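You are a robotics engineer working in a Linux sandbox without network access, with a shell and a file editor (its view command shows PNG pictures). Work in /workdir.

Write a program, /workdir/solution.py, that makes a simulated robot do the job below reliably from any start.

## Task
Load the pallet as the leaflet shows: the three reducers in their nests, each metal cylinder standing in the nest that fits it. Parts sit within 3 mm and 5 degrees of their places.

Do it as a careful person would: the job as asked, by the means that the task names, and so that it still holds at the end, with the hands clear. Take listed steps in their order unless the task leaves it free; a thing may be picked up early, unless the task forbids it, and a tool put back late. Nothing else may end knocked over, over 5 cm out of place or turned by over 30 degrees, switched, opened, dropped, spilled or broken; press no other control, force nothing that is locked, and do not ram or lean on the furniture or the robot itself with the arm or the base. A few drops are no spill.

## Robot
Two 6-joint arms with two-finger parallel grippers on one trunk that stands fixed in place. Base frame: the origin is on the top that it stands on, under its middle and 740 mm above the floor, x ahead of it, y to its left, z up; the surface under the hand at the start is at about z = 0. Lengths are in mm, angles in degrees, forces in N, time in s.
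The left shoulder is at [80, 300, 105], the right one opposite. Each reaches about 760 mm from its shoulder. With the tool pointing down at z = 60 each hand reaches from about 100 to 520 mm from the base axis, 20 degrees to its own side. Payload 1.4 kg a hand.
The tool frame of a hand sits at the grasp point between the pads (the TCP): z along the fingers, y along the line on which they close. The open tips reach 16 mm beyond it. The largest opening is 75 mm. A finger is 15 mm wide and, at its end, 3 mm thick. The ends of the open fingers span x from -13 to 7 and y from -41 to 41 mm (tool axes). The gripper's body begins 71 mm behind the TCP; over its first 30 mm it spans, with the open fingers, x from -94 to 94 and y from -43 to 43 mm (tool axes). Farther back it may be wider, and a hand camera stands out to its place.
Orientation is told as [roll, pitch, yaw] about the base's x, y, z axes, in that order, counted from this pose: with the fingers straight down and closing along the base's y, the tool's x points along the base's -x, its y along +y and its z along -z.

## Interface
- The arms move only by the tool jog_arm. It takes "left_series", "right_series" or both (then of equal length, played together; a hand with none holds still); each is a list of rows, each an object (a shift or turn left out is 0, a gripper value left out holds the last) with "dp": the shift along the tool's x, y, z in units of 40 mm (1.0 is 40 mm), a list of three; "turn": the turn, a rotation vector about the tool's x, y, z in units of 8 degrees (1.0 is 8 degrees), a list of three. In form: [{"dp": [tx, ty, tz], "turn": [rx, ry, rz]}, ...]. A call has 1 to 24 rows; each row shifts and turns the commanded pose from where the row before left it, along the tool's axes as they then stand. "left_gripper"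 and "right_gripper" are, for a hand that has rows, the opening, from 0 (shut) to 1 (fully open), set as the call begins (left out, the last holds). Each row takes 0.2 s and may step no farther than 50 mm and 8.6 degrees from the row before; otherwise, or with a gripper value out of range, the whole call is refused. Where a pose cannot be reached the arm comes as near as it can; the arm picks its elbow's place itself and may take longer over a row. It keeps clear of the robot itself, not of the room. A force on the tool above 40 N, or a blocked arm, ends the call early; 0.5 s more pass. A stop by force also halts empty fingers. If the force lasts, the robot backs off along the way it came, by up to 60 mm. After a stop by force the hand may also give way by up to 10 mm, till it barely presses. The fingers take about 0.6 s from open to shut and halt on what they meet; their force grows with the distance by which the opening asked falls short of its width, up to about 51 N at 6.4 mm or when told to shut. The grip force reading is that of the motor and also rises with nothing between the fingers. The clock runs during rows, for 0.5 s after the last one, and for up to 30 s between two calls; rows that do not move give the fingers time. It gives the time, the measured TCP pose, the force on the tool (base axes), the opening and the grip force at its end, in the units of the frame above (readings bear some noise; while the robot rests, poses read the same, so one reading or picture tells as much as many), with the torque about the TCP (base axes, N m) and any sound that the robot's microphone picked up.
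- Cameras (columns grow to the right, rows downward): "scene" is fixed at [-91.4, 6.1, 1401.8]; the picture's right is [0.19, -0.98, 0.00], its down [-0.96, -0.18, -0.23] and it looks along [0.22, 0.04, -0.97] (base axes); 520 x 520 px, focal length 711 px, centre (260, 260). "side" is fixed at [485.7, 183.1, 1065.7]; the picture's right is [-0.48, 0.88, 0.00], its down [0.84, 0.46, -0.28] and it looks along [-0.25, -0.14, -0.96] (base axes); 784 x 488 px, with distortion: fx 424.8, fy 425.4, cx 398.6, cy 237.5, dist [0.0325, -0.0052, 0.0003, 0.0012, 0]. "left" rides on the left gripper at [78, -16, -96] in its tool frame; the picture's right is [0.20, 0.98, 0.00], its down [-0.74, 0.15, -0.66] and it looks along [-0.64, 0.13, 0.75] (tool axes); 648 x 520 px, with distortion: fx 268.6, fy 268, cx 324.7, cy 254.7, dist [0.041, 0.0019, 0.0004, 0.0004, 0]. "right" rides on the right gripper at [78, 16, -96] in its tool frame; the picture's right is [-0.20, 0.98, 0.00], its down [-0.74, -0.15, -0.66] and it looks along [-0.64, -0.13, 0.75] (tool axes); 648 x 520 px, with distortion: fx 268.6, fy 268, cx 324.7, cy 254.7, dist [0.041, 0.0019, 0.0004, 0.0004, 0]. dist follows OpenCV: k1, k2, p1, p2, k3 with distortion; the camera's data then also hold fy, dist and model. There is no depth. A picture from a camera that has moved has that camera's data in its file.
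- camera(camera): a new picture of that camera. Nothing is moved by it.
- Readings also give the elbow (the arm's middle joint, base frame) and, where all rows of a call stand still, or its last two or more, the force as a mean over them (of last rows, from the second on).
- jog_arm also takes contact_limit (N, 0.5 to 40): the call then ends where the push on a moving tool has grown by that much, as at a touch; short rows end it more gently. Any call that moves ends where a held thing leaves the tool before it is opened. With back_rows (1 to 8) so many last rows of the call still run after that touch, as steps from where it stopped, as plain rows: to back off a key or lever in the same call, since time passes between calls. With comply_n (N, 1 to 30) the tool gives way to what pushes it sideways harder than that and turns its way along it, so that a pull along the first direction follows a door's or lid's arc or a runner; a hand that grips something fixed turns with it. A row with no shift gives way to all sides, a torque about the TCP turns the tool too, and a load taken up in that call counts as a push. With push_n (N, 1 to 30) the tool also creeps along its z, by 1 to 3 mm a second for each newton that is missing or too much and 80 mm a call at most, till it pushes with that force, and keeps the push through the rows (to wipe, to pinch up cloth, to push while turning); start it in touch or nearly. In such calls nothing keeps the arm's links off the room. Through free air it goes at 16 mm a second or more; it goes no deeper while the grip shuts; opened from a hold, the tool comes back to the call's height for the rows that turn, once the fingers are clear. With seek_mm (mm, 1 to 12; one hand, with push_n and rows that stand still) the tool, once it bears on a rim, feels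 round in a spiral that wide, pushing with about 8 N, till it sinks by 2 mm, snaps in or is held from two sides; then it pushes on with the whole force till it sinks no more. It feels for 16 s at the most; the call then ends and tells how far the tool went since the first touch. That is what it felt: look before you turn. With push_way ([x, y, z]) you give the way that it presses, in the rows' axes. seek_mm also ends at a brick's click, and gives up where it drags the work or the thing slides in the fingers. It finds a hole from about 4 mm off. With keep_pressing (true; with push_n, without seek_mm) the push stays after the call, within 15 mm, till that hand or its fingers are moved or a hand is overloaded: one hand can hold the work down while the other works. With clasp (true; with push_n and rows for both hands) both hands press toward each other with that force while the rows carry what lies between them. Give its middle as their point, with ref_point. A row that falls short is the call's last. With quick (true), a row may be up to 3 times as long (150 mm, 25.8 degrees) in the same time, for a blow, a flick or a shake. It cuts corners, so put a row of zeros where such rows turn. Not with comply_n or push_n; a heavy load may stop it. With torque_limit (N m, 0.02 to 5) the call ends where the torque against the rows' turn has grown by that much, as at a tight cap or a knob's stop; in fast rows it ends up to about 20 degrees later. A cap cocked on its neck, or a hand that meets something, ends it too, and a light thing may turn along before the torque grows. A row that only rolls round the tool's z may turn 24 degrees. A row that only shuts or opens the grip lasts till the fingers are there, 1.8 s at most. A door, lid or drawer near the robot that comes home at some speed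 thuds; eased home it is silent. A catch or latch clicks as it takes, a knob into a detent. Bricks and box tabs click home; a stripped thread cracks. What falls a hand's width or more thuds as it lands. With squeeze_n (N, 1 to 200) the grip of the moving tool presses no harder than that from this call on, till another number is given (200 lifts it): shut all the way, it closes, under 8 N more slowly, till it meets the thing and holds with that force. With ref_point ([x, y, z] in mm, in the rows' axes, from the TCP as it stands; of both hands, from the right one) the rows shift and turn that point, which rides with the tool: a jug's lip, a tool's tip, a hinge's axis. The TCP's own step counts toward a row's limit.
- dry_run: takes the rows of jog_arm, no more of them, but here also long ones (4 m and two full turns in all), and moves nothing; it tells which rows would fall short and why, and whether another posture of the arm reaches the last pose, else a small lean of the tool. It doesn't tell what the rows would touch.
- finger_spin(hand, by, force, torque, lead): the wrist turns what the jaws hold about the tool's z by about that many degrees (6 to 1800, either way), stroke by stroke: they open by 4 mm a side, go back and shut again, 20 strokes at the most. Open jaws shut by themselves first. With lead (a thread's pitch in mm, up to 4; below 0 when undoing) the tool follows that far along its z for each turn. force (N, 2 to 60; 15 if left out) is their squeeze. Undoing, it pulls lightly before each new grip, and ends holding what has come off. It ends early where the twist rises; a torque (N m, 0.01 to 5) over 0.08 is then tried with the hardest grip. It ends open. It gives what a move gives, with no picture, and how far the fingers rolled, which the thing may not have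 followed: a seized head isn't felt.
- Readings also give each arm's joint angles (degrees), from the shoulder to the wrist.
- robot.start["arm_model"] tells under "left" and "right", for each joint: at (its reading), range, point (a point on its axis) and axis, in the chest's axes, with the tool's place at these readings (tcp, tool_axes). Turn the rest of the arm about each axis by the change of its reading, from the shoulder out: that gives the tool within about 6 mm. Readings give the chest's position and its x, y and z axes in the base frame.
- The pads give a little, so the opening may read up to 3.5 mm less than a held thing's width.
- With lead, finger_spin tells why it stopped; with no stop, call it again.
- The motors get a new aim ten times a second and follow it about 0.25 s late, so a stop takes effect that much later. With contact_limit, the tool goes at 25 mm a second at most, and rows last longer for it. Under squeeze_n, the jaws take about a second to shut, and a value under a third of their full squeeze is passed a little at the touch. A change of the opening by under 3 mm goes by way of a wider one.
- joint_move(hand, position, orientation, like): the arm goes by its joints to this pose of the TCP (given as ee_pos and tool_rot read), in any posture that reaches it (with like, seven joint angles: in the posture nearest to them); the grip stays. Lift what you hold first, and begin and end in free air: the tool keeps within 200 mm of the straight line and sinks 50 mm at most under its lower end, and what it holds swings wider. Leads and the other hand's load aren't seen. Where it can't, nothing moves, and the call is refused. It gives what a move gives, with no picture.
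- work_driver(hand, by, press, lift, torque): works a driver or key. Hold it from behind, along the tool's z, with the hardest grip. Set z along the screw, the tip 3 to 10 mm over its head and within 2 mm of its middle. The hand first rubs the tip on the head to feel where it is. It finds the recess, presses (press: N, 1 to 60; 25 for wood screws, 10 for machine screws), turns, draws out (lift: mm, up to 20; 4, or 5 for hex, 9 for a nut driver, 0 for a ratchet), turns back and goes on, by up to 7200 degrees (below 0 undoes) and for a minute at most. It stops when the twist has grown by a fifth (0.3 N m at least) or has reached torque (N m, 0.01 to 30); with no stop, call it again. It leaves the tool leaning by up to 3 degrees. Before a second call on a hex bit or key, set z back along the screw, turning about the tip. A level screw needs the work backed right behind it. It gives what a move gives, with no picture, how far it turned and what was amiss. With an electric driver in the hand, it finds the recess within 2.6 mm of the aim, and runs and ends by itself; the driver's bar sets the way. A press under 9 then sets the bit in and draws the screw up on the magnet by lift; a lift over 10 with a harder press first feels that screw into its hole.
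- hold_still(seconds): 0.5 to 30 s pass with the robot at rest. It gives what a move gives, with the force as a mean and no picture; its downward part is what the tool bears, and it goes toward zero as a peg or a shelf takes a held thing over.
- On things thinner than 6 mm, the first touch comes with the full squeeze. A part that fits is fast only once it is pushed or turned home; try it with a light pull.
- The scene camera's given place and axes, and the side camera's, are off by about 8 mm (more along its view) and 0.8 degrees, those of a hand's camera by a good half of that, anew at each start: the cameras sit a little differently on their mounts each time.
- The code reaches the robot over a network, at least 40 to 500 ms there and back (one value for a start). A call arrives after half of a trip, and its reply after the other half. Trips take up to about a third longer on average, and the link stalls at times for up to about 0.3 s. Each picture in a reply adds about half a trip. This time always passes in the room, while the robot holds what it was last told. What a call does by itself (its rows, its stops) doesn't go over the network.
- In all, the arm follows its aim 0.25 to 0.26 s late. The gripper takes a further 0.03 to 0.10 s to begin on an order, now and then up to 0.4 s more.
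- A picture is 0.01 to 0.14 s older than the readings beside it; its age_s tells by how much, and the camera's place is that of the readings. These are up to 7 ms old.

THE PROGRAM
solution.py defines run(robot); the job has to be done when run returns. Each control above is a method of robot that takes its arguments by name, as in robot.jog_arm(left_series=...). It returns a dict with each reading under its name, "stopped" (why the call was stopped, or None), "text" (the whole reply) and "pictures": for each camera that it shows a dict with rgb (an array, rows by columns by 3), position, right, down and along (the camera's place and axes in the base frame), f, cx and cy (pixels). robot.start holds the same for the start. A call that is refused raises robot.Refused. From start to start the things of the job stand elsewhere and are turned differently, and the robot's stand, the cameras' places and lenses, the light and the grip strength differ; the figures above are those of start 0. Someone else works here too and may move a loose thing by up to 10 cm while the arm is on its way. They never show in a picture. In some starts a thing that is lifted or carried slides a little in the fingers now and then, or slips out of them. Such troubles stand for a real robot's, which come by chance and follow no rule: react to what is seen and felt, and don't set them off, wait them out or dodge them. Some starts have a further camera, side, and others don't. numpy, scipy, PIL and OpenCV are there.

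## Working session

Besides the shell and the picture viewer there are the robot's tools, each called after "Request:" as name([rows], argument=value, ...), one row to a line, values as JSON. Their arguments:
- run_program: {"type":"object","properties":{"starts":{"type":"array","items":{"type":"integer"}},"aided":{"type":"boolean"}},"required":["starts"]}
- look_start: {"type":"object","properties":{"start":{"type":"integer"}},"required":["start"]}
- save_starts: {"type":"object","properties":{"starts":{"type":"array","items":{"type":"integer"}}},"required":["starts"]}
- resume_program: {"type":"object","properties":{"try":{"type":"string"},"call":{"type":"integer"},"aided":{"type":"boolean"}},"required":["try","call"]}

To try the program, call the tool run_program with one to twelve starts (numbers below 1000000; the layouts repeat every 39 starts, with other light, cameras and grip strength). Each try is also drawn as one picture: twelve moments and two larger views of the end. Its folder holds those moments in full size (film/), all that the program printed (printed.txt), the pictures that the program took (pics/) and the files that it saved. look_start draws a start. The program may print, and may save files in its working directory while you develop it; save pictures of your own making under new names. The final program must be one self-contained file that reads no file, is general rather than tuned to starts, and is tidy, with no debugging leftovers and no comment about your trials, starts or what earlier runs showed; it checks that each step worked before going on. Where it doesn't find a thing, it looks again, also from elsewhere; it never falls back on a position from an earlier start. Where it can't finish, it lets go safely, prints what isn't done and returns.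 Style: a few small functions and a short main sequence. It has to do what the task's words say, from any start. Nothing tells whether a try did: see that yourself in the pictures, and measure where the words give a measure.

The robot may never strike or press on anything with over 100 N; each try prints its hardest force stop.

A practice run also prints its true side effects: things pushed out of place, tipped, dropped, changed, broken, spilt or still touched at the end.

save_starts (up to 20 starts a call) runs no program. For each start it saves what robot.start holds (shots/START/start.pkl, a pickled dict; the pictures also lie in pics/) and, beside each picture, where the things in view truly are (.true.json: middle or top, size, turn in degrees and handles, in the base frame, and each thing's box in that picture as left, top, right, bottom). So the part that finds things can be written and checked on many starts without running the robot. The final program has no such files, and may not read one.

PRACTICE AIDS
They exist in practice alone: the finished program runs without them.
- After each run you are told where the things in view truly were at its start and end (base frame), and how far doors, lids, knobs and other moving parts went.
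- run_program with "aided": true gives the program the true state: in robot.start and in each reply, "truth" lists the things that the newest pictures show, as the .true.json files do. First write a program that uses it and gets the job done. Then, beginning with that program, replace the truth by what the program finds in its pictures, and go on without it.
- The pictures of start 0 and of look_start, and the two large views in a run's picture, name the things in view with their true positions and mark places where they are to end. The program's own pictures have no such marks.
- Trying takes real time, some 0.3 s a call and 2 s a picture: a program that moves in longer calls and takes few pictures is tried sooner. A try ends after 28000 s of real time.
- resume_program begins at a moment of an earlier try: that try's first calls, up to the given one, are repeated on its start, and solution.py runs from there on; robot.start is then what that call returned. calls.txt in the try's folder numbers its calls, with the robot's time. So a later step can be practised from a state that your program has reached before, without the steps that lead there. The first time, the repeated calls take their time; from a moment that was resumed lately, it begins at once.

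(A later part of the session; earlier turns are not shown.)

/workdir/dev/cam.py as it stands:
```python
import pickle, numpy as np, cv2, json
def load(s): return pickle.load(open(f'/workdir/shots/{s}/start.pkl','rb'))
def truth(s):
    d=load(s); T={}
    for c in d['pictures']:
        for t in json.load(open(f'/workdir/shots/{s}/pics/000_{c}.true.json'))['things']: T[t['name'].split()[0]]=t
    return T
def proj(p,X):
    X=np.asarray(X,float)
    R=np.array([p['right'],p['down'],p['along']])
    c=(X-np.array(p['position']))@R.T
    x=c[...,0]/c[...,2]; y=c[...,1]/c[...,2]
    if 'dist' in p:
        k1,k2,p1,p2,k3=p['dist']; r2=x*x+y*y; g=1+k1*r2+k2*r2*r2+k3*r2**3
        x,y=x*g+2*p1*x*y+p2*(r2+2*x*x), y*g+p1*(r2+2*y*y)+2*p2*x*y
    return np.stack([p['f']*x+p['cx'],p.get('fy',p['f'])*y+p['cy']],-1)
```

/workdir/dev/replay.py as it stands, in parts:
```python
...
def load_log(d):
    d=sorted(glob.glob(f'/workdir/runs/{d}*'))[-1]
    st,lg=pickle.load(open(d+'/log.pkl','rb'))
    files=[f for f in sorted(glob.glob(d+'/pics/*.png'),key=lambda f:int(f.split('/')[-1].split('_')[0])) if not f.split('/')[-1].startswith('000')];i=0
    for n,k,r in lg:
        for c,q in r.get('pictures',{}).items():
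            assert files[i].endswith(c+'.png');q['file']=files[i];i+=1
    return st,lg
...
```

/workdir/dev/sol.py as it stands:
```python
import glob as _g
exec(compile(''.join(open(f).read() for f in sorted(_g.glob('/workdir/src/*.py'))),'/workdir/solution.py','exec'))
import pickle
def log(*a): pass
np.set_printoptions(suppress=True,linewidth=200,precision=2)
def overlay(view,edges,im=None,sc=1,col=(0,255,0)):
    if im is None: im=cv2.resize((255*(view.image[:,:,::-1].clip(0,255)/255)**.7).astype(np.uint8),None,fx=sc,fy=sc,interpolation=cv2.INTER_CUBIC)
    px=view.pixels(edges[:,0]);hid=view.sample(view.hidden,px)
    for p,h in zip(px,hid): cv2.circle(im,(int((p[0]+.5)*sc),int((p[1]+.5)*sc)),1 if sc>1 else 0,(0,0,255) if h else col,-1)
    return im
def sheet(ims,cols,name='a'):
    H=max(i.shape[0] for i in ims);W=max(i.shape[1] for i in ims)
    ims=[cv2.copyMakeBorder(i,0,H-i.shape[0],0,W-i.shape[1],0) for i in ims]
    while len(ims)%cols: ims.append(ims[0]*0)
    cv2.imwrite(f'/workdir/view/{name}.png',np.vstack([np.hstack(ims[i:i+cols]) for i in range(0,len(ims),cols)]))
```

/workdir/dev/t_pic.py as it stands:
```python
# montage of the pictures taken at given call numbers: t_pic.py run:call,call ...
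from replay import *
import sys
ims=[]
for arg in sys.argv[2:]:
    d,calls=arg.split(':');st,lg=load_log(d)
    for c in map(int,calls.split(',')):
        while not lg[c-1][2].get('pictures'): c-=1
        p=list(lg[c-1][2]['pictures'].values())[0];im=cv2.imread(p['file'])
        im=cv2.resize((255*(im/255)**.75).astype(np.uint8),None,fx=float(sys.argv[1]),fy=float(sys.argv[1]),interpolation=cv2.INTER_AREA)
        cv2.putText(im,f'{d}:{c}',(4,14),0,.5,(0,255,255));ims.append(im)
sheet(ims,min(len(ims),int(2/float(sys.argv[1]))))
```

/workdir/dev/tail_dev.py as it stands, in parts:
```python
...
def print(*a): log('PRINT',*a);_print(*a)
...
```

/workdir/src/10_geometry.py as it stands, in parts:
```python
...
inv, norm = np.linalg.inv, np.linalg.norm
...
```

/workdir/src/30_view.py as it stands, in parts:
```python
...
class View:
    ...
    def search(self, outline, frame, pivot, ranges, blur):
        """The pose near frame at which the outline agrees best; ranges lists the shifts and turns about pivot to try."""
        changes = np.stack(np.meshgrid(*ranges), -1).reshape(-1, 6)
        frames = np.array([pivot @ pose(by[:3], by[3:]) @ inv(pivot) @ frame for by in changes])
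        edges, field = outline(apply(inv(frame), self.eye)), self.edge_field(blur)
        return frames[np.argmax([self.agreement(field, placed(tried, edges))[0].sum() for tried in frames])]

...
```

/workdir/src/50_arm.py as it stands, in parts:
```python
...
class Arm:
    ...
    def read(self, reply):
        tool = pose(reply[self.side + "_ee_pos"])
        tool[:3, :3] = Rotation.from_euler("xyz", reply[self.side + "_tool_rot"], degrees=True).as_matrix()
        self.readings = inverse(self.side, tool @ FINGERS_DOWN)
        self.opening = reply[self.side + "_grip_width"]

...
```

Request:
run_program(starts=[54,55,56,57,58,59,60,61,62,63,64,65], aided=false)

```text
start 54: the program ran to its end; ended at 669 s after 546 calls; force stops 0; side effects: none; picture: runs/023_start54/film.png
truly, at the start (base frame, mm): loading pallet middle [271.0, -31.0, 16.0], turned 170.0 degrees; blue reducer middle [482.0, 251.0, 16.0], turned -43.0 degrees; red reducer middle [377.0, 202.0, 16.0], turned -1.0 degrees; green reducer middle [232.0, 196.0, 16.0], turned 167.0 degrees; steel cylinder middle [187.0, -412.0, 29.0], turned 95.0 degrees; copper cylinder middle [481.0, -338.0, 38.0], turned 119.0 degrees; aluminium cylinder middle [276.0, -211.0, 35.0], turned -121.0 degrees; brass cylinder middle [361.0, -416.0, 33.0], turned 84.0 degrees; leaflet middle [638.0, -84.0, 133.0], turned -96.0 degrees
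truly, at the end (base frame, mm): loading pallet middle [271.0, -31.0, 16.0], turned 170.0 degrees; blue reducer middle [383.0, -60.0, 30.0], turned -81.0 degrees; red reducer middle [302.0, -45.0, 30.0], turned -39.0 degrees; green reducer middle [141.0, -15.0, 30.0], turned 119.0 degrees; steel cylinder middle [382.0, -61.0, 43.0], turned 176.0 degrees; copper cylinder middle [301.0, -45.0, 52.0], turned 160.0 degrees; aluminium cylinder middle [221.0, -30.0, 49.0], turned -120.0 degrees; brass cylinder middle [140.0, -15.0, 47.0], turned 175.0 degrees
The pallet is loaded.

start 55: the program ran to its end; ended at 630 s after 412 calls; force stops 0; side effects: none; picture: runs/023_start55/film.png
truly, at the start (base frame, mm): loading pallet middle [213.0, 44.0, 16.0], turned -110.0 degrees; blue reducer middle [385.0, 410.0, 16.0], turned -43.0 degrees; red reducer middle [328.0, 302.0, 16.0], turned 131.0 degrees; green reducer middle [441.0, 155.0, 16.0], turned 66.0 degrees; steel cylinder middle [527.0, -329.0, 29.0], turned -113.0 degrees; copper cylinder middle [343.0, -271.0, 38.0], turned 180.0 degrees; aluminium cylinder middle [456.0, 32.0, 35.0], turned 17.0 degrees; brass cylinder middle [492.0, -265.0, 33.0], turned -152.0 degrees; leaflet middle [619.0, 91.0, 133.0], turned -93.0 degrees
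truly, at the end (base frame, mm): loading pallet middle [213.0, 44.0, 16.0], turned -110.0 degrees; blue reducer middle [261.0, 148.0, 30.0], turned -133.0 degrees; red reducer middle [233.0, 72.0, 30.0], turned 62.0 degrees; green reducer middle [175.0, -82.0, 30.0], turned 16.0 degrees; steel cylinder middle [262.0, 148.0, 43.0], turned -3.0 degrees; copper cylinder middle [233.0, 72.0, 52.0], turned -119.0 degrees; aluminium cylinder middle [204.0, -4.0, 49.0], turned -32.0 degrees; brass cylinder middle [176.0, -82.0, 47.0], turned -91.0 degrees
Looking again: the steel cylinder is not seen down in its nest.
The pallet is loaded.

start 56: the program ran to its end; ended at 663 s after 493 calls; force stops 0; side effects: none; picture: runs/023_start56/film.png
truly, at the start (base frame, mm): loading pallet middle [324.0, 113.0, 16.0], turned -90.0 degrees; blue reducer middle [263.0, 380.0, 16.0], turned 64.0 degrees; red reducer middle [387.0, 463.0, 16.0], turned 147.0 degrees; green reducer middle [170.0, 282.0, 16.0], turned -173.0 degrees; steel cylinder middle [337.0, -151.0, 29.0], turned -16.0 degrees; copper cylinder middle [187.0, -239.0, 38.0], turned -161.0 degrees; aluminium cylinder middle [443.0, -1.0, 35.0], turned 150.0 degrees; brass cylinder middle [247.0, -357.0, 33.0], turned -109.0 degrees; leaflet middle [640.0, 37.0, 133.0], turned -93.0 degrees
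truly, at the end (base frame, mm): loading pallet middle [324.0, 113.0, 16.0], turned -90.0 degrees; blue reducer middle [332.0, 229.0, 30.0], turned -52.0 degrees; red reducer middle [333.0, 146.0, 30.0], turned 67.0 degrees; green reducer middle [334.0, -18.0, 30.0], turned 108.0 degrees; steel cylinder middle [333.0, 228.0, 43.0], turned 24.0 degrees; copper cylinder middle [333.0, 146.0, 52.0], turned -90.0 degrees; aluminium cylinder middle [333.0, 64.0, 49.0], turned -179.0 degrees; brass cylinder middle [334.0, -18.0, 47.0], turned -18.0 degrees
Looking again: the blue reducer is no longer where it was seen.
The pallet is loaded.

start 57: the program ran to its end; ended at 709 s after 770 calls; force stops 0; side effects: none; picture: runs/023_start57/film.png
truly, at the start (base frame, mm): loading pallet middle [255.0, 119.0, 16.0], turned 171.0 degrees; blue reducer middle [513.0, 226.0, 16.0], turned -49.0 degrees; red reducer middle [276.0, 455.0, 16.0], turned -42.0 degrees; green reducer middle [524.0, 466.0, 16.0], turned -82.0 degrees; steel cylinder middle [441.0, -31.0, 29.0], turned 124.0 degrees; copper cylinder middle [169.0, -178.0, 38.0], turned 61.0 degrees; aluminium cylinder middle [159.0, -21.0, 35.0], turned -138.0 degrees; brass cylinder middle [325.0, -88.0, 33.0], turned 128.0 degrees; leaflet middle [676.0, 194.0, 133.0], turned -90.0 degrees
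truly, at the end (base frame, mm): loading pallet middle [255.0, 119.0, 16.0], turned 171.0 degrees; blue reducer middle [369.0, 93.0, 30.0], turned -75.0 degrees; red reducer middle [287.0, 105.0, 30.0], turned -118.0 degrees; green reducer middle [125.0, 131.0, 30.0], turned -147.0 degrees; steel cylinder middle [369.0, 94.0, 43.0], turned 138.0 degrees; copper cylinder middle [287.0, 105.0, 52.0], turned 36.0 degrees; aluminium cylinder middle [206.0, 118.0, 49.0], turned -165.0 degrees; brass cylinder middle [125.0, 131.0, 47.0], turned 171.0 degrees
The pallet is loaded.

start 58: the program ran to its end; ended at 2747 s after 2291 calls; force stops 0; side effects: none; picture: runs/023_start58/film.png
truly, at the start (base frame, mm): loading pallet middle [226.0, 189.0, 16.0], turned 74.0 degrees; blue reducer middle [162.0, 547.0, 16.0], turned 150.0 degrees; red reducer middle [362.0, 652.0, 16.0], turned 21.0 degrees; green reducer middle [495.0, 427.0, 16.0], turned -132.0 degrees; steel cylinder middle [218.0, -155.0, 29.0], turned -43.0 degrees; copper cylinder middle [439.0, -117.0, 38.0], turned 1.0 degrees; aluminium cylinder middle [200.0, -65.0, 35.0], turned -119.0 degrees; brass cylinder middle [499.0, -163.0, 33.0], turned 143.0 degrees; leaflet middle [506.0, 155.0, 133.0], turned -89.0 degrees
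truly, at the end (base frame, mm): loading pallet middle [226.0, 189.0, 16.0], turned 74.0 degrees; blue reducer middle [188.0, 80.0, 30.0], turned 3.0 degrees; red reducer middle [209.0, 159.0, 30.0], turned -98.0 degrees; green reducer middle [253.0, 318.0, 30.0], turned -40.0 degrees; steel cylinder middle [188.0, 80.0, 43.0], turned 88.0 degrees; copper cylinder middle [210.0, 159.0, 52.0], turned 73.0 degrees; aluminium cylinder middle [231.0, 238.0, 49.0], turned -128.0 degrees; brass cylinder middle [253.0, 318.0, 47.0], turned -95.0 degrees; leaflet middle [506.0, 155.0, 133.0], turned -89.0 degrees
Looking again: the steel cylinder slipped out of the fingers.
Looking again: the fingers did not get around the steel cylinder.
Looking again: the steel cylinder is no longer where it was seen.
Looking again: the steel cylinder slipped out of the fingers.
Looking again: no arm can take the steel cylinder to its nest.
Looking again: the right arm was stopped short of its goal.
Looking again: the aluminium cylinder slipped out of the fingers.
The pallet is loaded.

start 59: the program ran to its end; ended at 651 s after 564 calls; force stops 0; side effects: none; picture: runs/023_start59/film.png
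truly, at the start (base frame, mm): loading pallet middle [194.0, 46.0, 16.0], turned -86.0 degrees; blue reducer middle [238.0, 448.0, 16.0], turned -170.0 degrees; red reducer middle [360.0, 175.0, 16.0], turned 58.0 degrees; green reducer middle [314.0, 350.0, 16.0], turned 74.0 degrees; steel cylinder middle [351.0, -78.0, 29.0], turned -41.0 degrees; copper cylinder middle [525.0, -334.0, 38.0], turned 163.0 degrees; aluminium cylinder middle [394.0, 75.0, 35.0], turned 29.0 degrees; brass cylinder middle [50.0, -142.0, 33.0], turned -178.0 degrees; leaflet middle [577.0, 123.0, 133.0], turned -92.0 degrees
truly, at the end (base frame, mm): loading pallet middle [194.0, 46.0, 16.0], turned -86.0 degrees; blue reducer middle [193.0, 161.0, 30.0], turned 65.0 degrees; red reducer middle [199.0, 80.0, 30.0], turned 25.0 degrees; green reducer middle [212.0, -83.0, 30.0], turned 1.0 degrees; steel cylinder middle [193.0, 161.0, 43.0], turned -76.0 degrees; copper cylinder middle [199.0, 80.0, 52.0], turned -122.0 degrees; aluminium cylinder middle [206.0, -2.0, 49.0], turned -6.0 degrees; brass cylinder middle [212.0, -83.0, 47.0], turned -103.0 degrees
The pallet is loaded.

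start 60: the program ran to its end; ended at 507 s after 453 calls; force stops 0; side effects: none; picture: runs/023_start60/film.png
truly, at the start (base frame, mm): loading pallet middle [214.0, 166.0, 16.0], turned -101.0 degrees; blue reducer middle [284.0, 513.0, 16.0], turned 75.0 degrees; red reducer middle [363.0, 123.0, 16.0], turned -41.0 degrees; green reducer middle [382.0, 313.0, 16.0], turned 152.0 degrees; steel cylinder middle [437.0, -106.0, 29.0], turned -101.0 degrees; copper cylinder middle [339.0, -210.0, 38.0], turned -166.0 degrees; aluminium cylinder middle [170.0, -195.0, 35.0], turned 96.0 degrees; brass cylinder middle [392.0, -204.0, 33.0], turned 43.0 degrees; leaflet middle [590.0, 251.0, 133.0], turned -82.0 degrees
truly, at the end (base frame, mm): loading pallet middle [214.0, 166.0, 16.0], turned -101.0 degrees; blue reducer middle [244.0, 278.0, 30.0], turned 86.0 degrees; red reducer middle [229.0, 197.0, 30.0], turned -72.0 degrees; green reducer middle [196.0, 36.0, 30.0], turned 90.0 degrees; steel cylinder middle [244.0, 278.0, 43.0], turned -32.0 degrees; aluminium cylinder middle [212.0, 116.0, 49.0], turned 75.0 degrees; brass cylinder middle [196.0, 37.0, 47.0], turned 92.0 degrees
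The pallet is loaded.

start 61: the program ran to its end; ended at 1821 s after 2438 calls; force stops 0; side effects: none; picture: runs/023_start61/film.png
truly, at the start (base frame, mm): loading pallet middle [213.0, 194.0, 16.0], turned 90.0 degrees; blue reducer middle [348.0, 328.0, 16.0], turned 7.0 degrees; red reducer middle [394.0, 161.0, 16.0], turned -173.0 degrees; green reducer middle [239.0, 476.0, 16.0], turned 72.0 degrees; steel cylinder middle [418.0, 38.0, 29.0], turned 97.0 degrees; copper cylinder middle [289.0, -337.0, 38.0], turned -124.0 degrees; aluminium cylinder middle [247.0, -252.0, 35.0], turned -46.0 degrees; brass cylinder middle [434.0, -82.0, 33.0], turned -130.0 degrees; leaflet middle [578.0, 98.0, 133.0], turned -90.0 degrees
truly, at the end (base frame, mm): loading pallet middle [213.0, 194.0, 16.0], turned 90.0 degrees; blue reducer middle [206.0, 78.0, 30.0], turned -88.0 degrees; red reducer middle [206.0, 161.0, 30.0], turned 137.0 degrees; green reducer middle [204.0, 325.0, 30.0], turned 85.0 degrees; steel cylinder middle [206.0, 77.0, 43.0], turned 67.0 degrees; copper cylinder middle [206.0, 162.0, 52.0], turned -33.0 degrees; aluminium cylinder middle [205.0, 242.0, 49.0], turned -49.0 degrees; brass cylinder middle [205.0, 325.0, 47.0], turned -9.0 degrees
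Looking again: the blue reducer slipped out of the fingers.
Looking again: the green reducer slipped out of the fingers.
Looking again: the green reducer slipped out of the fingers.
Looking again: the aluminium cylinder slipped out of the fingers.
Looking again: the aluminium cylinder slipped out of the fingers.
Looking again: the aluminium cylinder slipped out of the fingers.
Looking again: the aluminium cylinder slipped out of the fingers.
Looking again: the aluminium cylinder slipped out of the fingers.
Looking again: the aluminium cylinder slipped out of the fingers.
The pallet is loaded.

start 62: the program ran to its end; ended at 1733 s after 1042 calls; force stops 0; side effects: none; picture: runs/023_start62/film.png
truly, at the start (base frame, mm): loading pallet middle [273.0, -25.0, 16.0], turned 86.0 degrees; blue reducer middle [436.0, 368.0, 16.0], turned -108.0 degrees; red reducer middle [318.0, 417.0, 16.0], turned -157.0 degrees; green reducer middle [492.0, 250.0, 16.0], turned 100.0 degrees; steel cylinder middle [403.0, -210.0, 29.0], turned -43.0 degrees; copper cylinder middle [487.0, -286.0, 38.0], turned 110.0 degrees; aluminium cylinder middle [404.0, -360.0, 35.0], turned 72.0 degrees; brass cylinder middle [292.0, -277.0, 33.0], turned 147.0 degrees; leaflet middle [656.0, -8.0, 133.0], turned -90.0 degrees
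truly, at the end (base frame, mm): loading pallet middle [273.0, -25.0, 16.0], turned 86.0 degrees; blue reducer middle [256.0, -140.0, 30.0], turned 176.0 degrees; red reducer middle [262.0, -58.0, 30.0], turned 105.0 degrees; green reducer middle [275.0, 105.0, 30.0], turned 57.0 degrees; steel cylinder middle [256.0, -141.0, 43.0], turned -34.0 degrees; copper cylinder middle [262.0, -59.0, 52.0], turned 166.0 degrees; aluminium cylinder middle [269.0, 24.0, 49.0], turned 138.0 degrees; brass cylinder middle [274.0, 105.0, 47.0], turned -148.0 degrees
Looking again: the steel cylinder slipped out of the fingers.
Looking again: the steel cylinder slipped out of the fingers.
Looking again: the steel cylinder slipped out of the fingers.
Looking again: the steel cylinder is no longer where it was seen.
Looking again: the fingers did not get around the steel cylinder.
The pallet is loaded.

start 63: the program ran to its end; ended at 596 s after 484 calls; force stops 0; side effects: none; picture: runs/023_start63/film.png
truly, at the start (base frame, mm): loading pallet middle [298.0, 247.0, 16.0], turned 97.0 degrees; blue reducer middle [136.0, 493.0, 16.0], turned -8.0 degrees; red reducer middle [412.0, 541.0, 16.0], turned 52.0 degrees; green reducer middle [459.0, 214.0, 16.0], turned -112.0 degrees; steel cylinder middle [132.0, -52.0, 29.0], turned 133.0 degrees; copper cylinder middle [560.0, -156.0, 38.0], turned 165.0 degrees; aluminium cylinder middle [211.0, -137.0, 35.0], turned 62.0 degrees; brass cylinder middle [432.0, -73.0, 33.0], turned 78.0 degrees; leaflet middle [637.0, 281.0, 133.0], turned -89.0 degrees
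truly, at the end (base frame, mm): loading pallet middle [298.0, 247.0, 16.0], turned 97.0 degrees; blue reducer middle [305.0, 132.0, 30.0], turned -140.0 degrees; red reducer middle [294.0, 213.0, 30.0], turned -23.0 degrees; green reducer middle [273.0, 375.0, 30.0], turned -46.0 degrees; steel cylinder middle [305.0, 131.0, 43.0], turned 150.0 degrees; copper cylinder middle [295.0, 213.0, 52.0], turned -138.0 degrees; aluminium cylinder middle [284.0, 294.0, 49.0], turned 108.0 degrees; brass cylinder middle [274.0, 375.0, 47.0], turned 144.0 degrees
The pallet is loaded.

start 64: the program ran to its end; ended at 1607 s after 2732 calls; force stops 1, the hardest at 40 N; side effects: none; picture: runs/023_start64/film.png
truly, at the start (base frame, mm): loading pallet middle [222.0, 127.0, 16.0], turned -177.0 degrees; blue reducer middle [380.0, 368.0, 16.0], turned -46.0 degrees; red reducer middle [479.0, 558.0, 16.0], turned -57.0 degrees; green reducer middle [458.0, 246.0, 16.0], turned 163.0 degrees; steel cylinder middle [494.0, 169.0, 29.0], turned -164.0 degrees; copper cylinder middle [175.0, 20.0, 38.0], turned -25.0 degrees; aluminium cylinder middle [386.0, -17.0, 35.0], turned 25.0 degrees; brass cylinder middle [423.0, -108.0, 33.0], turned 75.0 degrees; leaflet middle [659.0, 200.0, 133.0], turned -88.0 degrees
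truly, at the end (base frame, mm): loading pallet middle [222.0, 127.0, 16.0], turned -177.0 degrees; blue reducer middle [338.0, 124.0, 30.0], turned -82.0 degrees; red reducer middle [256.0, 121.0, 30.0], turned -124.0 degrees; green reducer middle [92.0, 112.0, 30.0], turned 64.0 degrees; steel cylinder middle [338.0, 124.0, 43.0], turned -176.0 degrees; copper cylinder middle [256.0, 121.0, 52.0], turned 18.0 degrees; aluminium cylinder middle [174.0, 117.0, 49.0], turned 39.0 degrees; brass cylinder middle [92.0, 112.0, 47.0], turned -21.0 degrees
Looking again: the green reducer slipped out of the fingers.
Looking again: the green reducer is no longer where it was seen.
Looking again: the green reducer slipped out of the fingers.
Looking again: the left arm was stopped in row 3 (left hand): the force on the tool passed its limit at 40 N (the readings are from after the stop); the commanded pose is now the measured one.
Looking again: the green reducer slipped out of the fingers.
Looking again: the green reducer slipped out of the fingers.
Looking again: the green reducer slipped out of the fingers.
Looking again: the steel cylinder is no longer where it was seen.
Looking again: the copper cylinder slipped out of the fingers.
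The pallet is loaded.

start 65: the program ran to its end; ended at 787 s after 821 calls; force stops 0; side effects: none; picture: runs/023_start65/film.png
truly, at the start (base frame, mm): loading pallet middle [266.0, -176.0, 16.0], turned -78.0 degrees; blue reducer middle [488.0, 124.0, 16.0], turned 167.0 degrees; red reducer middle [368.0, 275.0, 16.0], turned -162.0 degrees; green reducer middle [120.0, 72.0, 16.0], turned -80.0 degrees; steel cylinder middle [453.0, -70.0, 29.0], turned 177.0 degrees; copper cylinder middle [391.0, -312.0, 38.0], turned 35.0 degrees; aluminium cylinder middle [418.0, -199.0, 35.0], turned -35.0 degrees; brass cylinder middle [433.0, -475.0, 33.0], turned -57.0 degrees; leaflet middle [603.0, -165.0, 133.0], turned -94.0 degrees
truly, at the end (base frame, mm): loading pallet middle [266.0, -176.0, 16.0], turned -78.0 degrees; blue reducer middle [252.0, -61.0, 30.0], turned 128.0 degrees; red reducer middle [267.0, -142.0, 30.0], turned 141.0 degrees; green reducer middle [300.0, -302.0, 30.0], turned -119.0 degrees; steel cylinder middle [252.0, -61.0, 43.0], turned -151.0 degrees; copper cylinder middle [267.0, -142.0, 52.0], turned 68.0 degrees; aluminium cylinder middle [284.0, -222.0, 49.0], turned 19.0 degrees; brass cylinder middle [301.0, -301.0, 47.0], turned -33.0 degrees
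Looking again: the red reducer slipped out of the fingers.
Looking again: the red reducer slipped out of the fingers.
Looking again: the green reducer slipped out of the fingers.
The pallet is loaded.
```

```bash
cd /workdir; cat > dev/t_slips.py <<'EOF'
# per run with slips: the sequence of grips (part, arm, tilt), X = slipped (with the call after the grip and the row)
import glob,re,sys
for f in sorted(glob.glob('runs/0[2-9][0-9]_start*/trace.txt')):
    if f.split('/')[1][:3]<sys.argv[1]: continue
    out=[];T=open(f).read()
    if 'slipped' not in T: continue
    for l in T.split('\n'):
        m=re.search(r'PLAN (\w+) \w+ (\w+) \S+ (\S+)',l);n=int(re.match(r'\[(\d+)',l).group(1)) if l[:1]=='[' else 0
        if m: cur=f"{m.group(1)[:3]}{m.group(2)[0].upper()}{float(m.group(3)):.0f}"
        if '] grip' in l: out.append(cur);g=n
        if 'slipped' in l: out[-1]+='X'
    print(f.split('/')[1],' '.join(out))
EOF
python3 dev/t_slips.py 021; python3 dev/t_ins.py 023 | cut -c1-150 | head -24; ls runs/023_start60/film
```

```text
021_start75 bluR18X bluR-45 bluR11 redL18 greL18 steR18 copR18 aluR18 braL18
022_start42 bluL18 redL18 greL18 steL18 copL18 aluL18X aluL18 braL18
022_start45 bluL18 redL18 greL18X greL18 steL18 copR4 copL18 aluR18 braR18
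022_start46 bluL18X bluL-132 bluL52 bluL18 redL18 greL11 steR18 copR18 aluL25 braR18
022_start47 bluL18 redL18 greL18 steL18 copR25 aluR18X aluR18 braR18
022_start49 bluL18 redL18 greL18 steR18 steL25 copL18 aluR18 braL18X braL116 braR18
023_start58 bluL18 redL18 greL39 steR18X steR92 steR-132X steR-132 steL11 copR32 aluL18X aluL18 braR18 braL18
023_start61 bluL18X bluL18 redL18 greL18X greL18X greL18 steL18 copR32 aluR18X aluR18X aluR18X aluR11X aluR18 aluL18X aluL-116X aluL116 aluL11 braR18 braL18
023_start62 bluL18 redL18 greL18 steR18X steR18X steR18X steL-132 steR11 copR18 aluR18 braR18
023_start64 bluL18 redL18 greL25X greL18X greL-132 greL39X greL39 greL18X greL18X greL11 steL25 copL18X copL18 aluL18 braL25
023_start65 bluL18 redL18X redL18X redL18 greL18 greR18X steR18 copR18 aluR18 braR18
84 insertions; failed 1
023_start58 green OK  [0.3, 0.6, 23.0] (0,-0,14) (-0,0,12) (0,-1,1)
023_start59 brass BAD [1.1, 0.1, 36.5] (3,-0,31) (2,-0,30) (2,-0,30) (2,0,29) (2,0,28) (1,-0,28)
023_start59 brass OK  [0.7, 0.0, 36.9] (2,0,30) (2,-0,29) (2,0,29) (1,1,28) (1,0,28) (-3,2,0)
023_start62 blue  OK  [0.6, 1.1, 22.9] (-0,1,15) (-0,0,2) (-1,0,-0)
023_start63 alumi OK  [0.7, -0.2, 22.2] (0,-0,15) (-0,-0,0) (0,-1,0)

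x [-1.4,-0.8):0/8 [-0.8,-0.4):0/12 [-0.4,0.1):0/18 [0.1,0.6):0/20 [0.6,0.9):0/17 [0.9,1.2):1/9
y [-1.6,-1.0):0/9 [-1.0,-0.3):0/8 [-0.3,0.2):1/21 [0.2,0.6):0/23 [0.6,0.9):0/13 [0.9,1.3):0/10
h [1.8,3.1):0/9 [3.1,3.7):0/11 [3.7,4.2):0/22 [4.2,4.6):1/20 [4.6,5.1):0/12 [5.1,7.0):0/10
x1 [-1.5,-0.7):0/8 [-0.7,-0.5):0/8 [-0.5,-0.1):0/26 [-0.1,0.4):0/18 [0.4,0.8):0/14 [0.8,2.8):1/10
y1 [-1.5,-0.6):0/8 [-0.6,-0.3):0/10 [-0.3,0.1):1/23 [0.1,0.6):0/21 [0.6,0.9):0/12 [0.9,1.6):0/10
ok: drift x -0.06506024096385543 0.940703880906074 x1 -0.014457831325301212 0.6441829662486702 y1 0.10240963855421686 0.638706506050278
00_0s.png
01_25s.png
02_53s.png
03_68s.png
04_87s.png
05_115s.png
06_179s.png
07_224s.png
08_279s.png
09_351s.png
10_434s.png
11_507s.png
```

```bash
cd /workdir && grep -E "PLAN|PRINT|locate|STOP|grip" runs/023_start64/trace.txt | awk -F'[][]' '$2>=150' | cut -c1-125 | head -48
```

```text
[168] PLAN green reducer left 3.60 25.00 None
[178] grip 56.70 58
[179] STOP 244.80 stopped in row 7 (left hand): the held thing left the tool; the commanded pose is now the measured one
[180] PRINT Looking again: the green reducer slipped out of the fingers.
[201] locate green reducer 0.73 [448.2 247.7  -2.2] [-0.0  0.0  1.0]
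[232] PLAN green reducer left 3.79 18.00 None
[239] PRINT Looking again: the green reducer is no longer where it was seen.
[260] locate green reducer 0.76 [481.3 314.7  -2.2] [-0.0  0.0  1.0]
[293] PLAN green reducer left 2.60 18.00 None
[303] grip 57.00 58
[305] STOP 369.00 stopped in row 6 (left hand): the held thing left the tool; the commanded pose is now the measured one
[306] PRINT Looking again: the green reducer slipped out of the fingers.
[327] locate green reducer 0.73 [479.3 232.8  29.6] [-0.0  0.0 -1.0]
[492] PLAN green reducer left 9.01 -132.00 [349.0 387.2  32.2  97.4]
[507] STOP 475.30 stopped in row 3 (left hand): the force on the tool passed its limit at 40 N (the readings are from after t
[508] PRINT Looking again: the left arm was stopped in row 3 (left hand): the force on the tool passed its limit at 40 N (the
[529] locate green reducer 0.79 [479.2 232.6  30.6] [ 0.0  0.0 -1.0]
[704] PLAN green reducer left 9.13 -132.00 [349.0 387.2  32.2  97.4]
[719] grip 48.90 58
[747] locate green reducer 0.72 [355.3 384.5  21.9] [-0.3  0.9  0.2]
[1306] PLAN green reducer left 8.73 39.00 [380.0 370.0   0.0   0.0]
[1316] grip 55.90 58
[1317] STOP 793.20 stopped in row 7 (left hand): the held thing left the tool; the commanded pose is now the measured one
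[1318] PRINT Looking again: the green reducer slipped out of the fingers.
[1341] locate green reducer 0.76 [361.6 389.1  22.7] [-0.3  0.9  0.2]
[1916] PLAN green reducer left 8.40 39.00 [340.0 410.0   0.0   0.0]
[1927] grip 55.90 58
[1972] PLAN green reducer left 3.00 18.00 None
[1986] grip 56.70 58
[1987] STOP 1054.30 stopped in row 7 (left hand): the held thing left the tool; the commanded pose is now the measured one
[1988] PRINT Looking again: the green reducer slipped out of the fingers.
[2011] locate green reducer 0.77 [363.1 405.5  -3.3] [0.0 0.0 1.0]
[2045] PLAN green reducer left 3.20 18.00 None
[2059] grip 56.40 58
[2061] STOP 1130.20 stopped in row 6 (left hand): the held thing left the tool; the commanded pose is now the measured one
[2062] PRINT Looking again: the green reducer slipped out of the fingers.
[2083] locate green reducer 0.75 [366.2 405.9  -5.1] [0.0 0.0 1.0]
[2113] PLAN green reducer left 3.69 11.00 None
[2123] grip 57.00 58
[2145] PLAN steel cylinder left 1.87 18.00 None
[2149] PRINT Looking again: the steel cylinder is no longer where it was seen.
[2171] locate steel cylinder 0.72 [525.4 133.8   1.6] [-0.0  0.0  1.0]
[2173] PLAN steel cylinder left 3.35 25.00 None
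[2184] grip 39.40 40
[2274] PLAN copper cylinder left 3.48 18.00 None
[2287] grip 24.30 25.00
[2288] STOP 1343.40 stopped in row 7 (left hand): the held thing left the tool; the commanded pose is now the measured one
[2289] PRINT Looking again: the copper cylinder slipped out of the fingers.
```

View /workdir/runs/023_start60/film/11_507s.png

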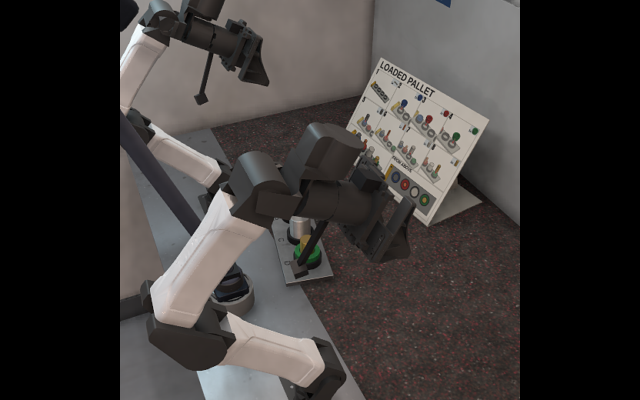

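```bash
cd /workdir && grep "seated copper" runs/023_start60/trace.txt; awk -F'[][]' '$2>=492 && $2<=508 || $2>=704 && $2<=730' runs/023_start64/trace.txt | cut -c1-100; c=$(grep "seated copper" runs/023_start60/trace.txt | tail -1 | tr -d '[' | cut -d']' -f1); cd dev; OMP_NUM_THREADS=1 python3 - <<EOF
from replay import *
st,lg=load_log('023_start64')
for i in range(498,512):
    n,k,r=lg[i-1]
    if 'left_ee_pos' in r: print(i,n,len(k.get('left_series',[])),r['left_ee_pos'],r['left_ft_force'],r['left_joint angles'])
EOF
OMP_NUM_THREADS=1 python3 t_pic.py 0.66 023_start60:$c 023_start64:506,718
```

```text
[301] seated copper cylinder 0.88 48 [-0.2  0.6 -0.1]
[433] seated copper cylinder 0.82 47 [-0.2  0.1  0.2]
[492] PLAN green reducer left 9.01 -132.00 [349.0 387.2  32.2  97.4]
[497] spot 0.52 [ 24.0 -26.0   0.0]
[497] pick 0.61 [520.3 190.0  30.2] 174.81
[497]     miss [-39.4   1.8 160.1]
[499] pick 0.53 [527.5 184.9  29.6] 177.33
[499]     miss [-7.3  4.8 53.7]
[506] pick 0.38 [533.4 192.3  26.6] 177.33
[506]     miss [-5.7 11.3 -0.3]
[507] STOP 475.30 stopped in row 3 (left hand): the force on the tool passed its limit at 40 N (the 
[508] PRINT Looking again: the left arm was stopped in row 3 (left hand): the force on the tool pass
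[704] PLAN green reducer left 9.13 -132.00 [349.0 387.2  32.2  97.4]
[709] spot 0.54 [  8.0 -32.0   0.0]
[709] pick 0.54 [482.8 213.3  32.1] 178.00
[709]     miss [ -9.2  -2.2 130.6]
[711] pick 0.84 [476.3 229.9  29.6] 179.05
[711]     miss [12.3 -2.2 32.0]
[716] pick 0.70 [475.7 231.3  29.8] 179.05
[716]     miss [ 0.4  1.5 -2.2]
[718] pick 0.72 [475.6 231.2  29.6] 179.05
[718]     miss [ 1.0 -0.8  0.1]
[719] grip 48.90 58
[724] held 0.86 0.74 [0.3 0.1 0.5] [-0.1  0.4 -0.0]
[728] held 0.84 0.70 [-0.2 -0.1 -0.0] [ 0.2 -0.3  0.0]
[730]    lower 2.65 [ 2.3 -0.1 -1.0]
498 jog_arm 13 [505.9, 215.2, 73.0] [-1.5, 1.8, 0.5] [3.7, 18.0, 0.0, 102.9, 23.2, 61.7, -36.5]
500 jog_arm 6 [525.1, 193.6, 69.0] [-5.0, 1.8, 4.8] [4.4, 21.0, 0.0, 103.0, 14.9, 57.2, -31.9]
501 jog_arm 5 [530.2, 191.9, 69.1] [-3.9, 2.9, 8.2] [4.6, 21.7, 0.0, 102.3, 14.4, 57.4, -32.6]
502 jog_arm 5 [530.1, 192.2, 68.6] [-7.3, 2.5, 10.6] [4.6, 21.7, 0.0, 102.3, 14.4, 57.4, -32.7]
503 jog_arm 6 [547.2, 186.3, 34.7] [0.3, 1.0, 0.4] [7.0, 27.2, 0.0, 101.6, 9.2, 63.2, -32.6]
504 jog_arm 5 [534.5, 189.8, 23.1] [-2.3, 0.6, 1.1] [6.6, 27.2, 0.0, 103.1, 10.6, 63.0, -32.2]
505 jog_arm 5 [532.3, 188.5, 31.8] [-1.3, 0.1, 0.8] [6.3, 26.3, 0.0, 102.4, 12.4, 61.4, -31.8]
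507 jog_arm 4 [538.9, 191.9, 23.7] [1.4, -0.1, 0.4] [5.7, 28.5, 0.0, 100.8, 12.5, 60.7, -33.2]
508 joint_move 0 [538.7, 191.6, 23.2] [-1.3, 0.5, -0.1] [5.7, 28.6, 0.0, 100.9, 12.5, 60.7, -33.3]
509 jog_arm 10 [538.2, 192.2, 145.2] [-1.1, 0.1, 0.6] [5.7, 22.0, 0.0, 81.9, 37.5, 60.6, -33.5]
510 jog_arm 1 [538.1, 192.2, 145.1] [0.5, -0.3, 0.4] [5.7, 22.0, 0.0, 81.9, 37.5, 60.6, -33.5]
511 jog_arm 0 [538.1, 192.1, 145.0] [-0.1, -0.3, 0.5] [5.7, 22.0, 0.0, 82.0, 37.5, 60.6, -33.5]
```

View /workdir/view/a.png

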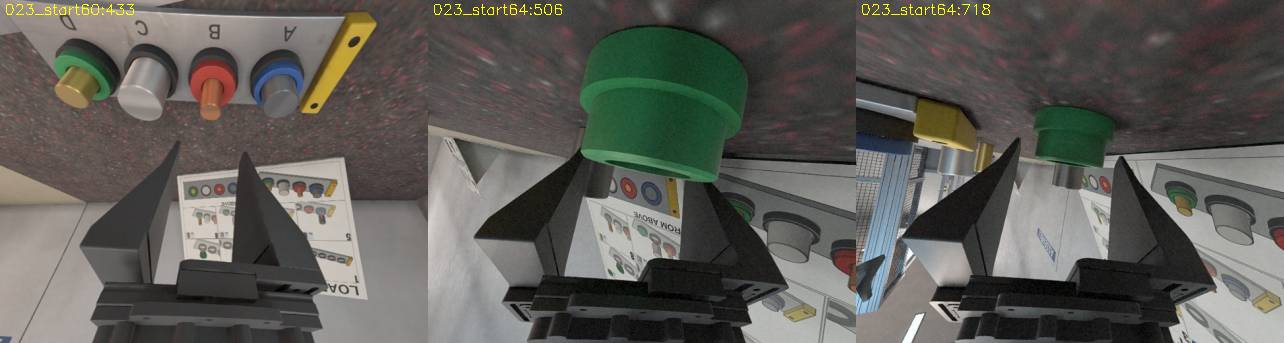

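```bash
cd /workdir && cat > dev/t_spot.py <<'EOF'
import glob,re,sys,numpy as np
S=[]
for f in sorted(glob.glob('runs/0[2-9][0-9]_start*/trace.txt')):
    if f.split('/')[1][:3]<sys.argv[1]: continue
    cur=None
    for l in open(f).read().split('\n'):
        v=lambda s:[float(x) for x in re.findall(r'-?\d+\.?\d*',s)]
        m=re.search(r'PLAN (\w+) \w+ (\w+) \S+ (\S+)',l)
        if m: cur=dict(run=f.split('/')[1],part=m.group(1)[:3],tilt=float(m.group(3)),picks=[],end='')
        if '] spot' in l: cur['spot']=v(l.split('spot')[1]);cur['call']=v(l)[0];S.append(cur)
        if '] pick' in l: cur['picks'].append(v(l.split('pick')[1]))
        if cur and not cur['end'] and ('] grip' in l or 'PRINT' in l): cur['end']='ok' if 'grip' in l else l.split('again: ')[-1][:28]
d=np.array([np.hypot(*s['spot'][1:3]) for s in S]);print(len(S),np.percentile(d,[50,90,95,98]).round(1))
for s,x in zip(S,d):
    if x>14 or s['end']!='ok' or abs(s['tilt'])>40 and min(p[0] for p in s['picks'])<.6:
        P=np.array(s['picks']).reshape(-1,5)
        print(s['run'],int(s['call']),s['part'],int(s['tilt']),'spot %.2f %.0f'%(s['spot'][0],x),'shares',P[:,0],'moved',np.linalg.norm(np.diff(P[:,1:4],axis=0),axis=1).round().astype(int),s['end'])
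EOF
python3 dev/t_spot.py 020 | cut -c1-170
```

```text
389 [ 2.8  6.3  8.2 10. ]
020_start26 574 ste 18 spot 0.72 2 shares [0.88 0.15] moved [5] the steel cylinder is no lon
020_start29 144 red 18 spot 0.81 2 shares [0.94 0.03] moved [7] the red reducer is no longer
020_start30 126 red 18 spot 0.86 0 shares [0.98 0.16] moved [4] the red reducer is no longer
021_start40 262 alu 18 spot 0.84 2 shares [0.97 0.22] moved [4] the aluminium cylinder is no
021_start70 77 blu 18 spot 0.87 0 shares [0.98 0.07] moved [1] the blue reducer is no longe
021_start73 174 ste 32 spot 0.55 8 shares [0.68 0.12] moved [2] the steel cylinder is no lon
021_start78 304 alu 18 spot 0.77 4 shares [0.72 0.86] moved [3] the right arm was stopped sh
021_start78 356 alu 18 spot 0.79 4 shares [0.8  0.88] moved [3] the right arm was stopped sh
022_start46 77 blu 18 spot 0.85 2 shares [0.98 0.12] moved [6] the blue reducer is no longe
022_start46 297 blu 39 spot 0.54 6 shares [0.95 0.92 0.86 0.85 0.84 0.78 0.74 0.31] moved [1 1 1 1 1 1 8] the fingers did not get arou
022_start46 555 red 18 spot 0.78 16 shares [0.97 0.98 0.92] moved [1 1] ok
022_start49 462 ste 18 spot 0.65 2 shares [0.8  0.15] moved [6] the steel cylinder is no lon
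022_start50 197 gre 18 spot 0.83 4 shares [0.97 0.08] moved [7] the green reducer is no long
023_start56 90 blu 18 spot 0.86 2 shares [0.97 0.07] moved [4] the blue reducer is no longe
023_start58 464 ste 92 spot 0.36 2 shares [0.33 0.44 0.34 0.33] moved [1 2 1] ok
023_start58 605 ste 39 spot 0.37 8 shares [0.57 0.49 0.56 0.49 0.5  0.45 0.5  0.51] moved [0 3 3 3 2 1 3] the fingers did not get arou
023_start58 864 ste -116 spot 0.31 15 shares [0.3] moved [] the steel cylinder is no lon
023_start58 1143 ste -132 spot 0.38 7 shares [0.59 0.49 0.62] moved [4 1] ok
023_start58 1599 ste -88 spot 0.20 23 shares [0.41] moved [] the right arm was stopped sh
023_start58 1764 ste -132 spot 0.40 2 shares [0.59 0.49 0.61] moved [1 1] ok
023_start62 480 ste 18 spot 0.28 7 shares [0.54 0.29] moved [15] the steel cylinder is no lon
023_start62 609 ste 39 spot 0.40 9 shares [0.43 0.58 0.5  0.52 0.49 0.5  0.5  0.53] moved [1 6 5 5 2 1 0] the fingers did not get arou
023_start62 774 ste -132 spot 0.39 6 shares [0.38 0.36 0.42 0.37 0.43 0.48 0.57] moved [2 2 1 5 1 3] ok
023_start64 237 gre 18 spot 0.80 6 shares [0.97 0.12] moved [6] the green reducer is no long
023_start64 497 gre -132 spot 0.52 35 shares [0.61 0.53 0.38] moved [ 9 10] the left arm was stopped in 
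023_start64 709 gre -132 spot 0.54 33 shares [0.54 0.84 0.7  0.72] moved [18  2  0] ok
023_start64 2149 ste 18 spot 0.16 21 shares [] moved [] the steel cylinder is no lon
```

```bash
cd /workdir && awk -F'[][]' '$2>=605 && $2<=640' runs/023_start58/trace.txt | cut -c1-70 | head -19 | paste - - ; awk -F'[][]' '$2>=609 && $2<=640' runs/023_start62/trace.txt | cut -c1-70 | head -19 | paste - -;  grep -E "PLAN|PRINT|locate|grip" runs/023_start58/trace.txt | awk -F'[][]' '$2>=250 && $2<1850' | cut -c1-110; cd dev; OMP_NUM_THREADS=1 python3 t_pic.py 0.5 023_start58:605,620,464,864 023_start62:609,625,480,484 022_start46:297,309 023_start58:1599,1764
```

```text
[605] spot 0.37 [-8.0 -2.0  0.0]	[605] pick 0.57 [ 357.7 -219.3   24.5] 88.58
[605]     miss [ 14.0  12.9 100.8]	[608] pick 0.49 [ 357.5 -219.2   24.1] 89.49
[608]     miss [-1.2 -1.1 42.8]	[615] pick 0.56 [ 356.1 -217.3   22.2] 89.49
[615]     miss [-7.9  1.3  2.2]	[619] pick 0.49 [ 355.5 -218.2   19.8] 89.49
[619]     miss [-9.4  4.7  7.0]	[623] pick 0.50 [ 354.1 -218.8   17.6] 89.49
[623]     miss [-9.2  3.6  5.8]	[627] pick 0.45 [ 354.2 -219.0   16.0] 89.49
[627]     miss [-10.6   2.7   7.3]	[631] pick 0.50 [ 353.7 -218.8   15.6] 89.49
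[631]     miss [-9.9  2.7  6.4]	[635] pick 0.51 [ 353.0 -219.3   12.7] 89.49
[635]     miss [-10.1   2.3   6.4]	[639] PRINT Looking again: the fingers did not get around the steel cy
[609] spot 0.40 [-8.0  4.0  0.0]	[609] pick 0.43 [384.1 -55.6  14.8] 85.84
[609]     miss [ -3.5  27.1 114.8]	[612] pick 0.58 [383.9 -54.6  14.8] 87.95
[612]     miss [-5.5  0.6 42.4]	[617] pick 0.50 [380.6 -59.7  14.8] 87.95
[617]     miss [10.4  2.4 14.6]	[621] pick 0.52 [380.0 -58.4   9.9] 87.95
[621]     miss [-16.7   2.3   0.7]	[625] pick 0.49 [383.4 -55.1  11.9] 87.95
[625]     miss [-16.8   2.0   0.2]	[629] pick 0.50 [384.6 -53.4  11.4] 87.95
[629]     miss [-17.2   1.4   0.1]	[633] pick 0.50 [384.8 -52.9  10.5] 87.95
[633]     miss [-19.6   3.0   5.0]	[637] pick 0.53 [384.6 -52.6  10.2] 87.95
[637]     miss [-19.0   3.6   4.9]	
[256] PLAN steel cylinder right 2.56 18.00 None
[270] grip 39.60 40
[272] PRINT Looking again: the steel cylinder slipped out of the fingers.
[299] locate steel cylinder 0.22 [ 194.0 -262.0   19.6] [-1.0  0.0 -0.0]
[347] locate steel cylinder 0.25 [ 219.1 -236.6   18.2] [-0.2  1.0  0.0]
[360] locate steel cylinder 0.44 [ 212.5 -240.6   20.2] [-0.1  1.0  0.0]
[460] PLAN steel cylinder right 8.73 92.00 [ 350.6 -217.0   20.0   90.0]
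[474] grip 39.60 40
[504] locate steel cylinder 0.43 [ 364.7 -215.7   28.6] [-0.4  0.9 -0.0]
[552] locate steel cylinder 0.40 [647.9 164.0  -3.6] [ 0.0 -0.0  1.0]
[566] locate steel cylinder 0.17 [638.6 190.0  15.4] [0.1 1.0 0.1]
[566] locate steel cylinder 0.33 [688.3 150.1  19.5] [-0.3  1.0 -0.0]
[580] locate steel cylinder 0.21 [661.2 127.1  14.5] [-0.1  1.0  0.2]
[598] PLAN steel cylinder right 10.13 39.00 None
[639] PRINT Looking again: the fingers did not get around the steel cylinder.
[666] locate steel cylinder 0.46 [ 367.2 -215.9   29.1] [-0.3  0.9 -0.1]
[860] PLAN steel cylinder right 8.41 -116.00 [320.0  30.0   0.0   0.0]
[864] PRINT Looking again: the steel cylinder is no longer where it was seen.
[889] locate steel cylinder 0.36 [ 362.7 -217.4   26.5] [-0.3  0.9 -0.1]
[935] locate steel cylinder 0.41 [ 358.5 -219.9   21.1] [-0.4  0.9 -0.0]
[947] locate steel cylinder 0.52 [ 357.3 -216.6   19.7] [-0.4  0.9 -0.0]
[1138] PLAN steel cylinder right 10.68 -132.00 [320.0  50.0   0.0   0.0]
[1151] grip 39.60 40
[1153] PRINT Looking again: the steel cylinder slipped out of the fingers.
[1180] locate steel cylinder 0.36 [ 357.2 -215.0   20.8] [-0.4  0.9 -0.0]
[1227] locate steel cylinder 0.25 [ 55.2 344.6  19.5] [0.0 1.0 0.0]
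[1242] locate steel cylinder 0.17 [ 51.5 347.3  19.7] [-0.0  1.0 -0.2]
[1242] locate steel cylinder 0.40 [ 350.1 -216.4   20.7] [-0.3  1.0 -0.0]
[1257] locate steel cylinder 0.38 [ 355.2 -213.9   20.8] [-0.3  0.9 -0.0]
[1257] locate steel cylinder 0.26 [ 55.0 344.6  19.0] [0.0 1.0 0.0]
[1272] locate steel cylinder 0.36 [ 74.4 344.5  13.8] [ 0.0  1.0 -0.0]
[1316] locate steel cylinder 0.46 [  78.0 -216.4   21.8] [-1.0  0.0 -0.0]
[1328] locate steel cylinder 0.39 [  76.3 -220.6    9.8] [-1.0  0.1  0.1]
[1331] PRINT Looking again: no arm can take the steel cylinder to its nest.
[1357] locate steel cylinder 0.28 [  75.4 -221.8    7.4] [-1.0  0.1  0.1]
[1404] locate steel cylinder 0.47 [ 132.2 -438.3   18.0] [-1.0  0.1  0.1]
[1416] locate steel cylinder 0.36 [  80.5 -384.9   27.4] [ 1.0 -0.1 -0.3]
[1416] locate steel cylinder 0.48 [ 132.5 -441.2   17.0] [-1.0  0.1  0.1]
[1428] locate steel cylinder 0.33 [ 193.4 -442.0   14.6] [-1.0  0.1  0.2]
[1428] locate steel cylinder 0.47 [ 131.1 -442.6   15.5] [-1.0  0.1  0.1]
[1440] locate steel cylinder 0.29 [  74.2 -392.1   15.5] [1.0 0.1 0.1]
[1486] locate steel cylinder 0.50 [  80.6 -215.8   16.9] [-1.0  0.1  0.1]
[1499] locate steel cylinder 0.13 [  81.5 -227.3   20.9] [ 1.0 -0.0 -0.3]
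[1499] locate steel cylinder 0.39 [ 132.8 -439.8   19.8] [-1.0  0.0  0.0]
[1512] locate steel cylinder 0.33 [  73.3 -389.8   10.4] [1.0 0.1 0.2]
[1594] PLAN steel cylinder right 14.59 -88.00 [ 333.0 -201.9   20.0   90.0]
[1601] PRINT Looking again: the right arm was stopped short of its goal.
[1627] locate steel cylinder -0.05 [ 145.7 -366.5   34.5] [ 0.9 -0.0 -0.3]
[1673] locate steel cylinder 0.42 [ 355.4 -215.0   21.5] [-0.3  0.9 -0.0]
[1685] locate steel cylinder 0.33 [ 356.6 -216.4   23.1] [-0.3  0.9 -0.0]
[1685] locate steel cylinder 0.40 [ 356.3 -214.4   21.8] [-0.4  0.9 -0.0]
[1698] locate steel cylinder 0.44 [ 357.3 -213.4   20.4] [-0.4  0.9 -0.0]
[1759] PLAN steel cylinder right 10.33 -132.00 [300.0 -50.0   0.0   0.0]
[1770] grip 39.60 40
[1803] locate steel cylinder 0.65 [301.3 -45.8   1.4] [-0.0  0.0  1.0]
[1808] PLAN steel cylinder left 3.24 11.00 None
[1820] grip 39.60 40
```

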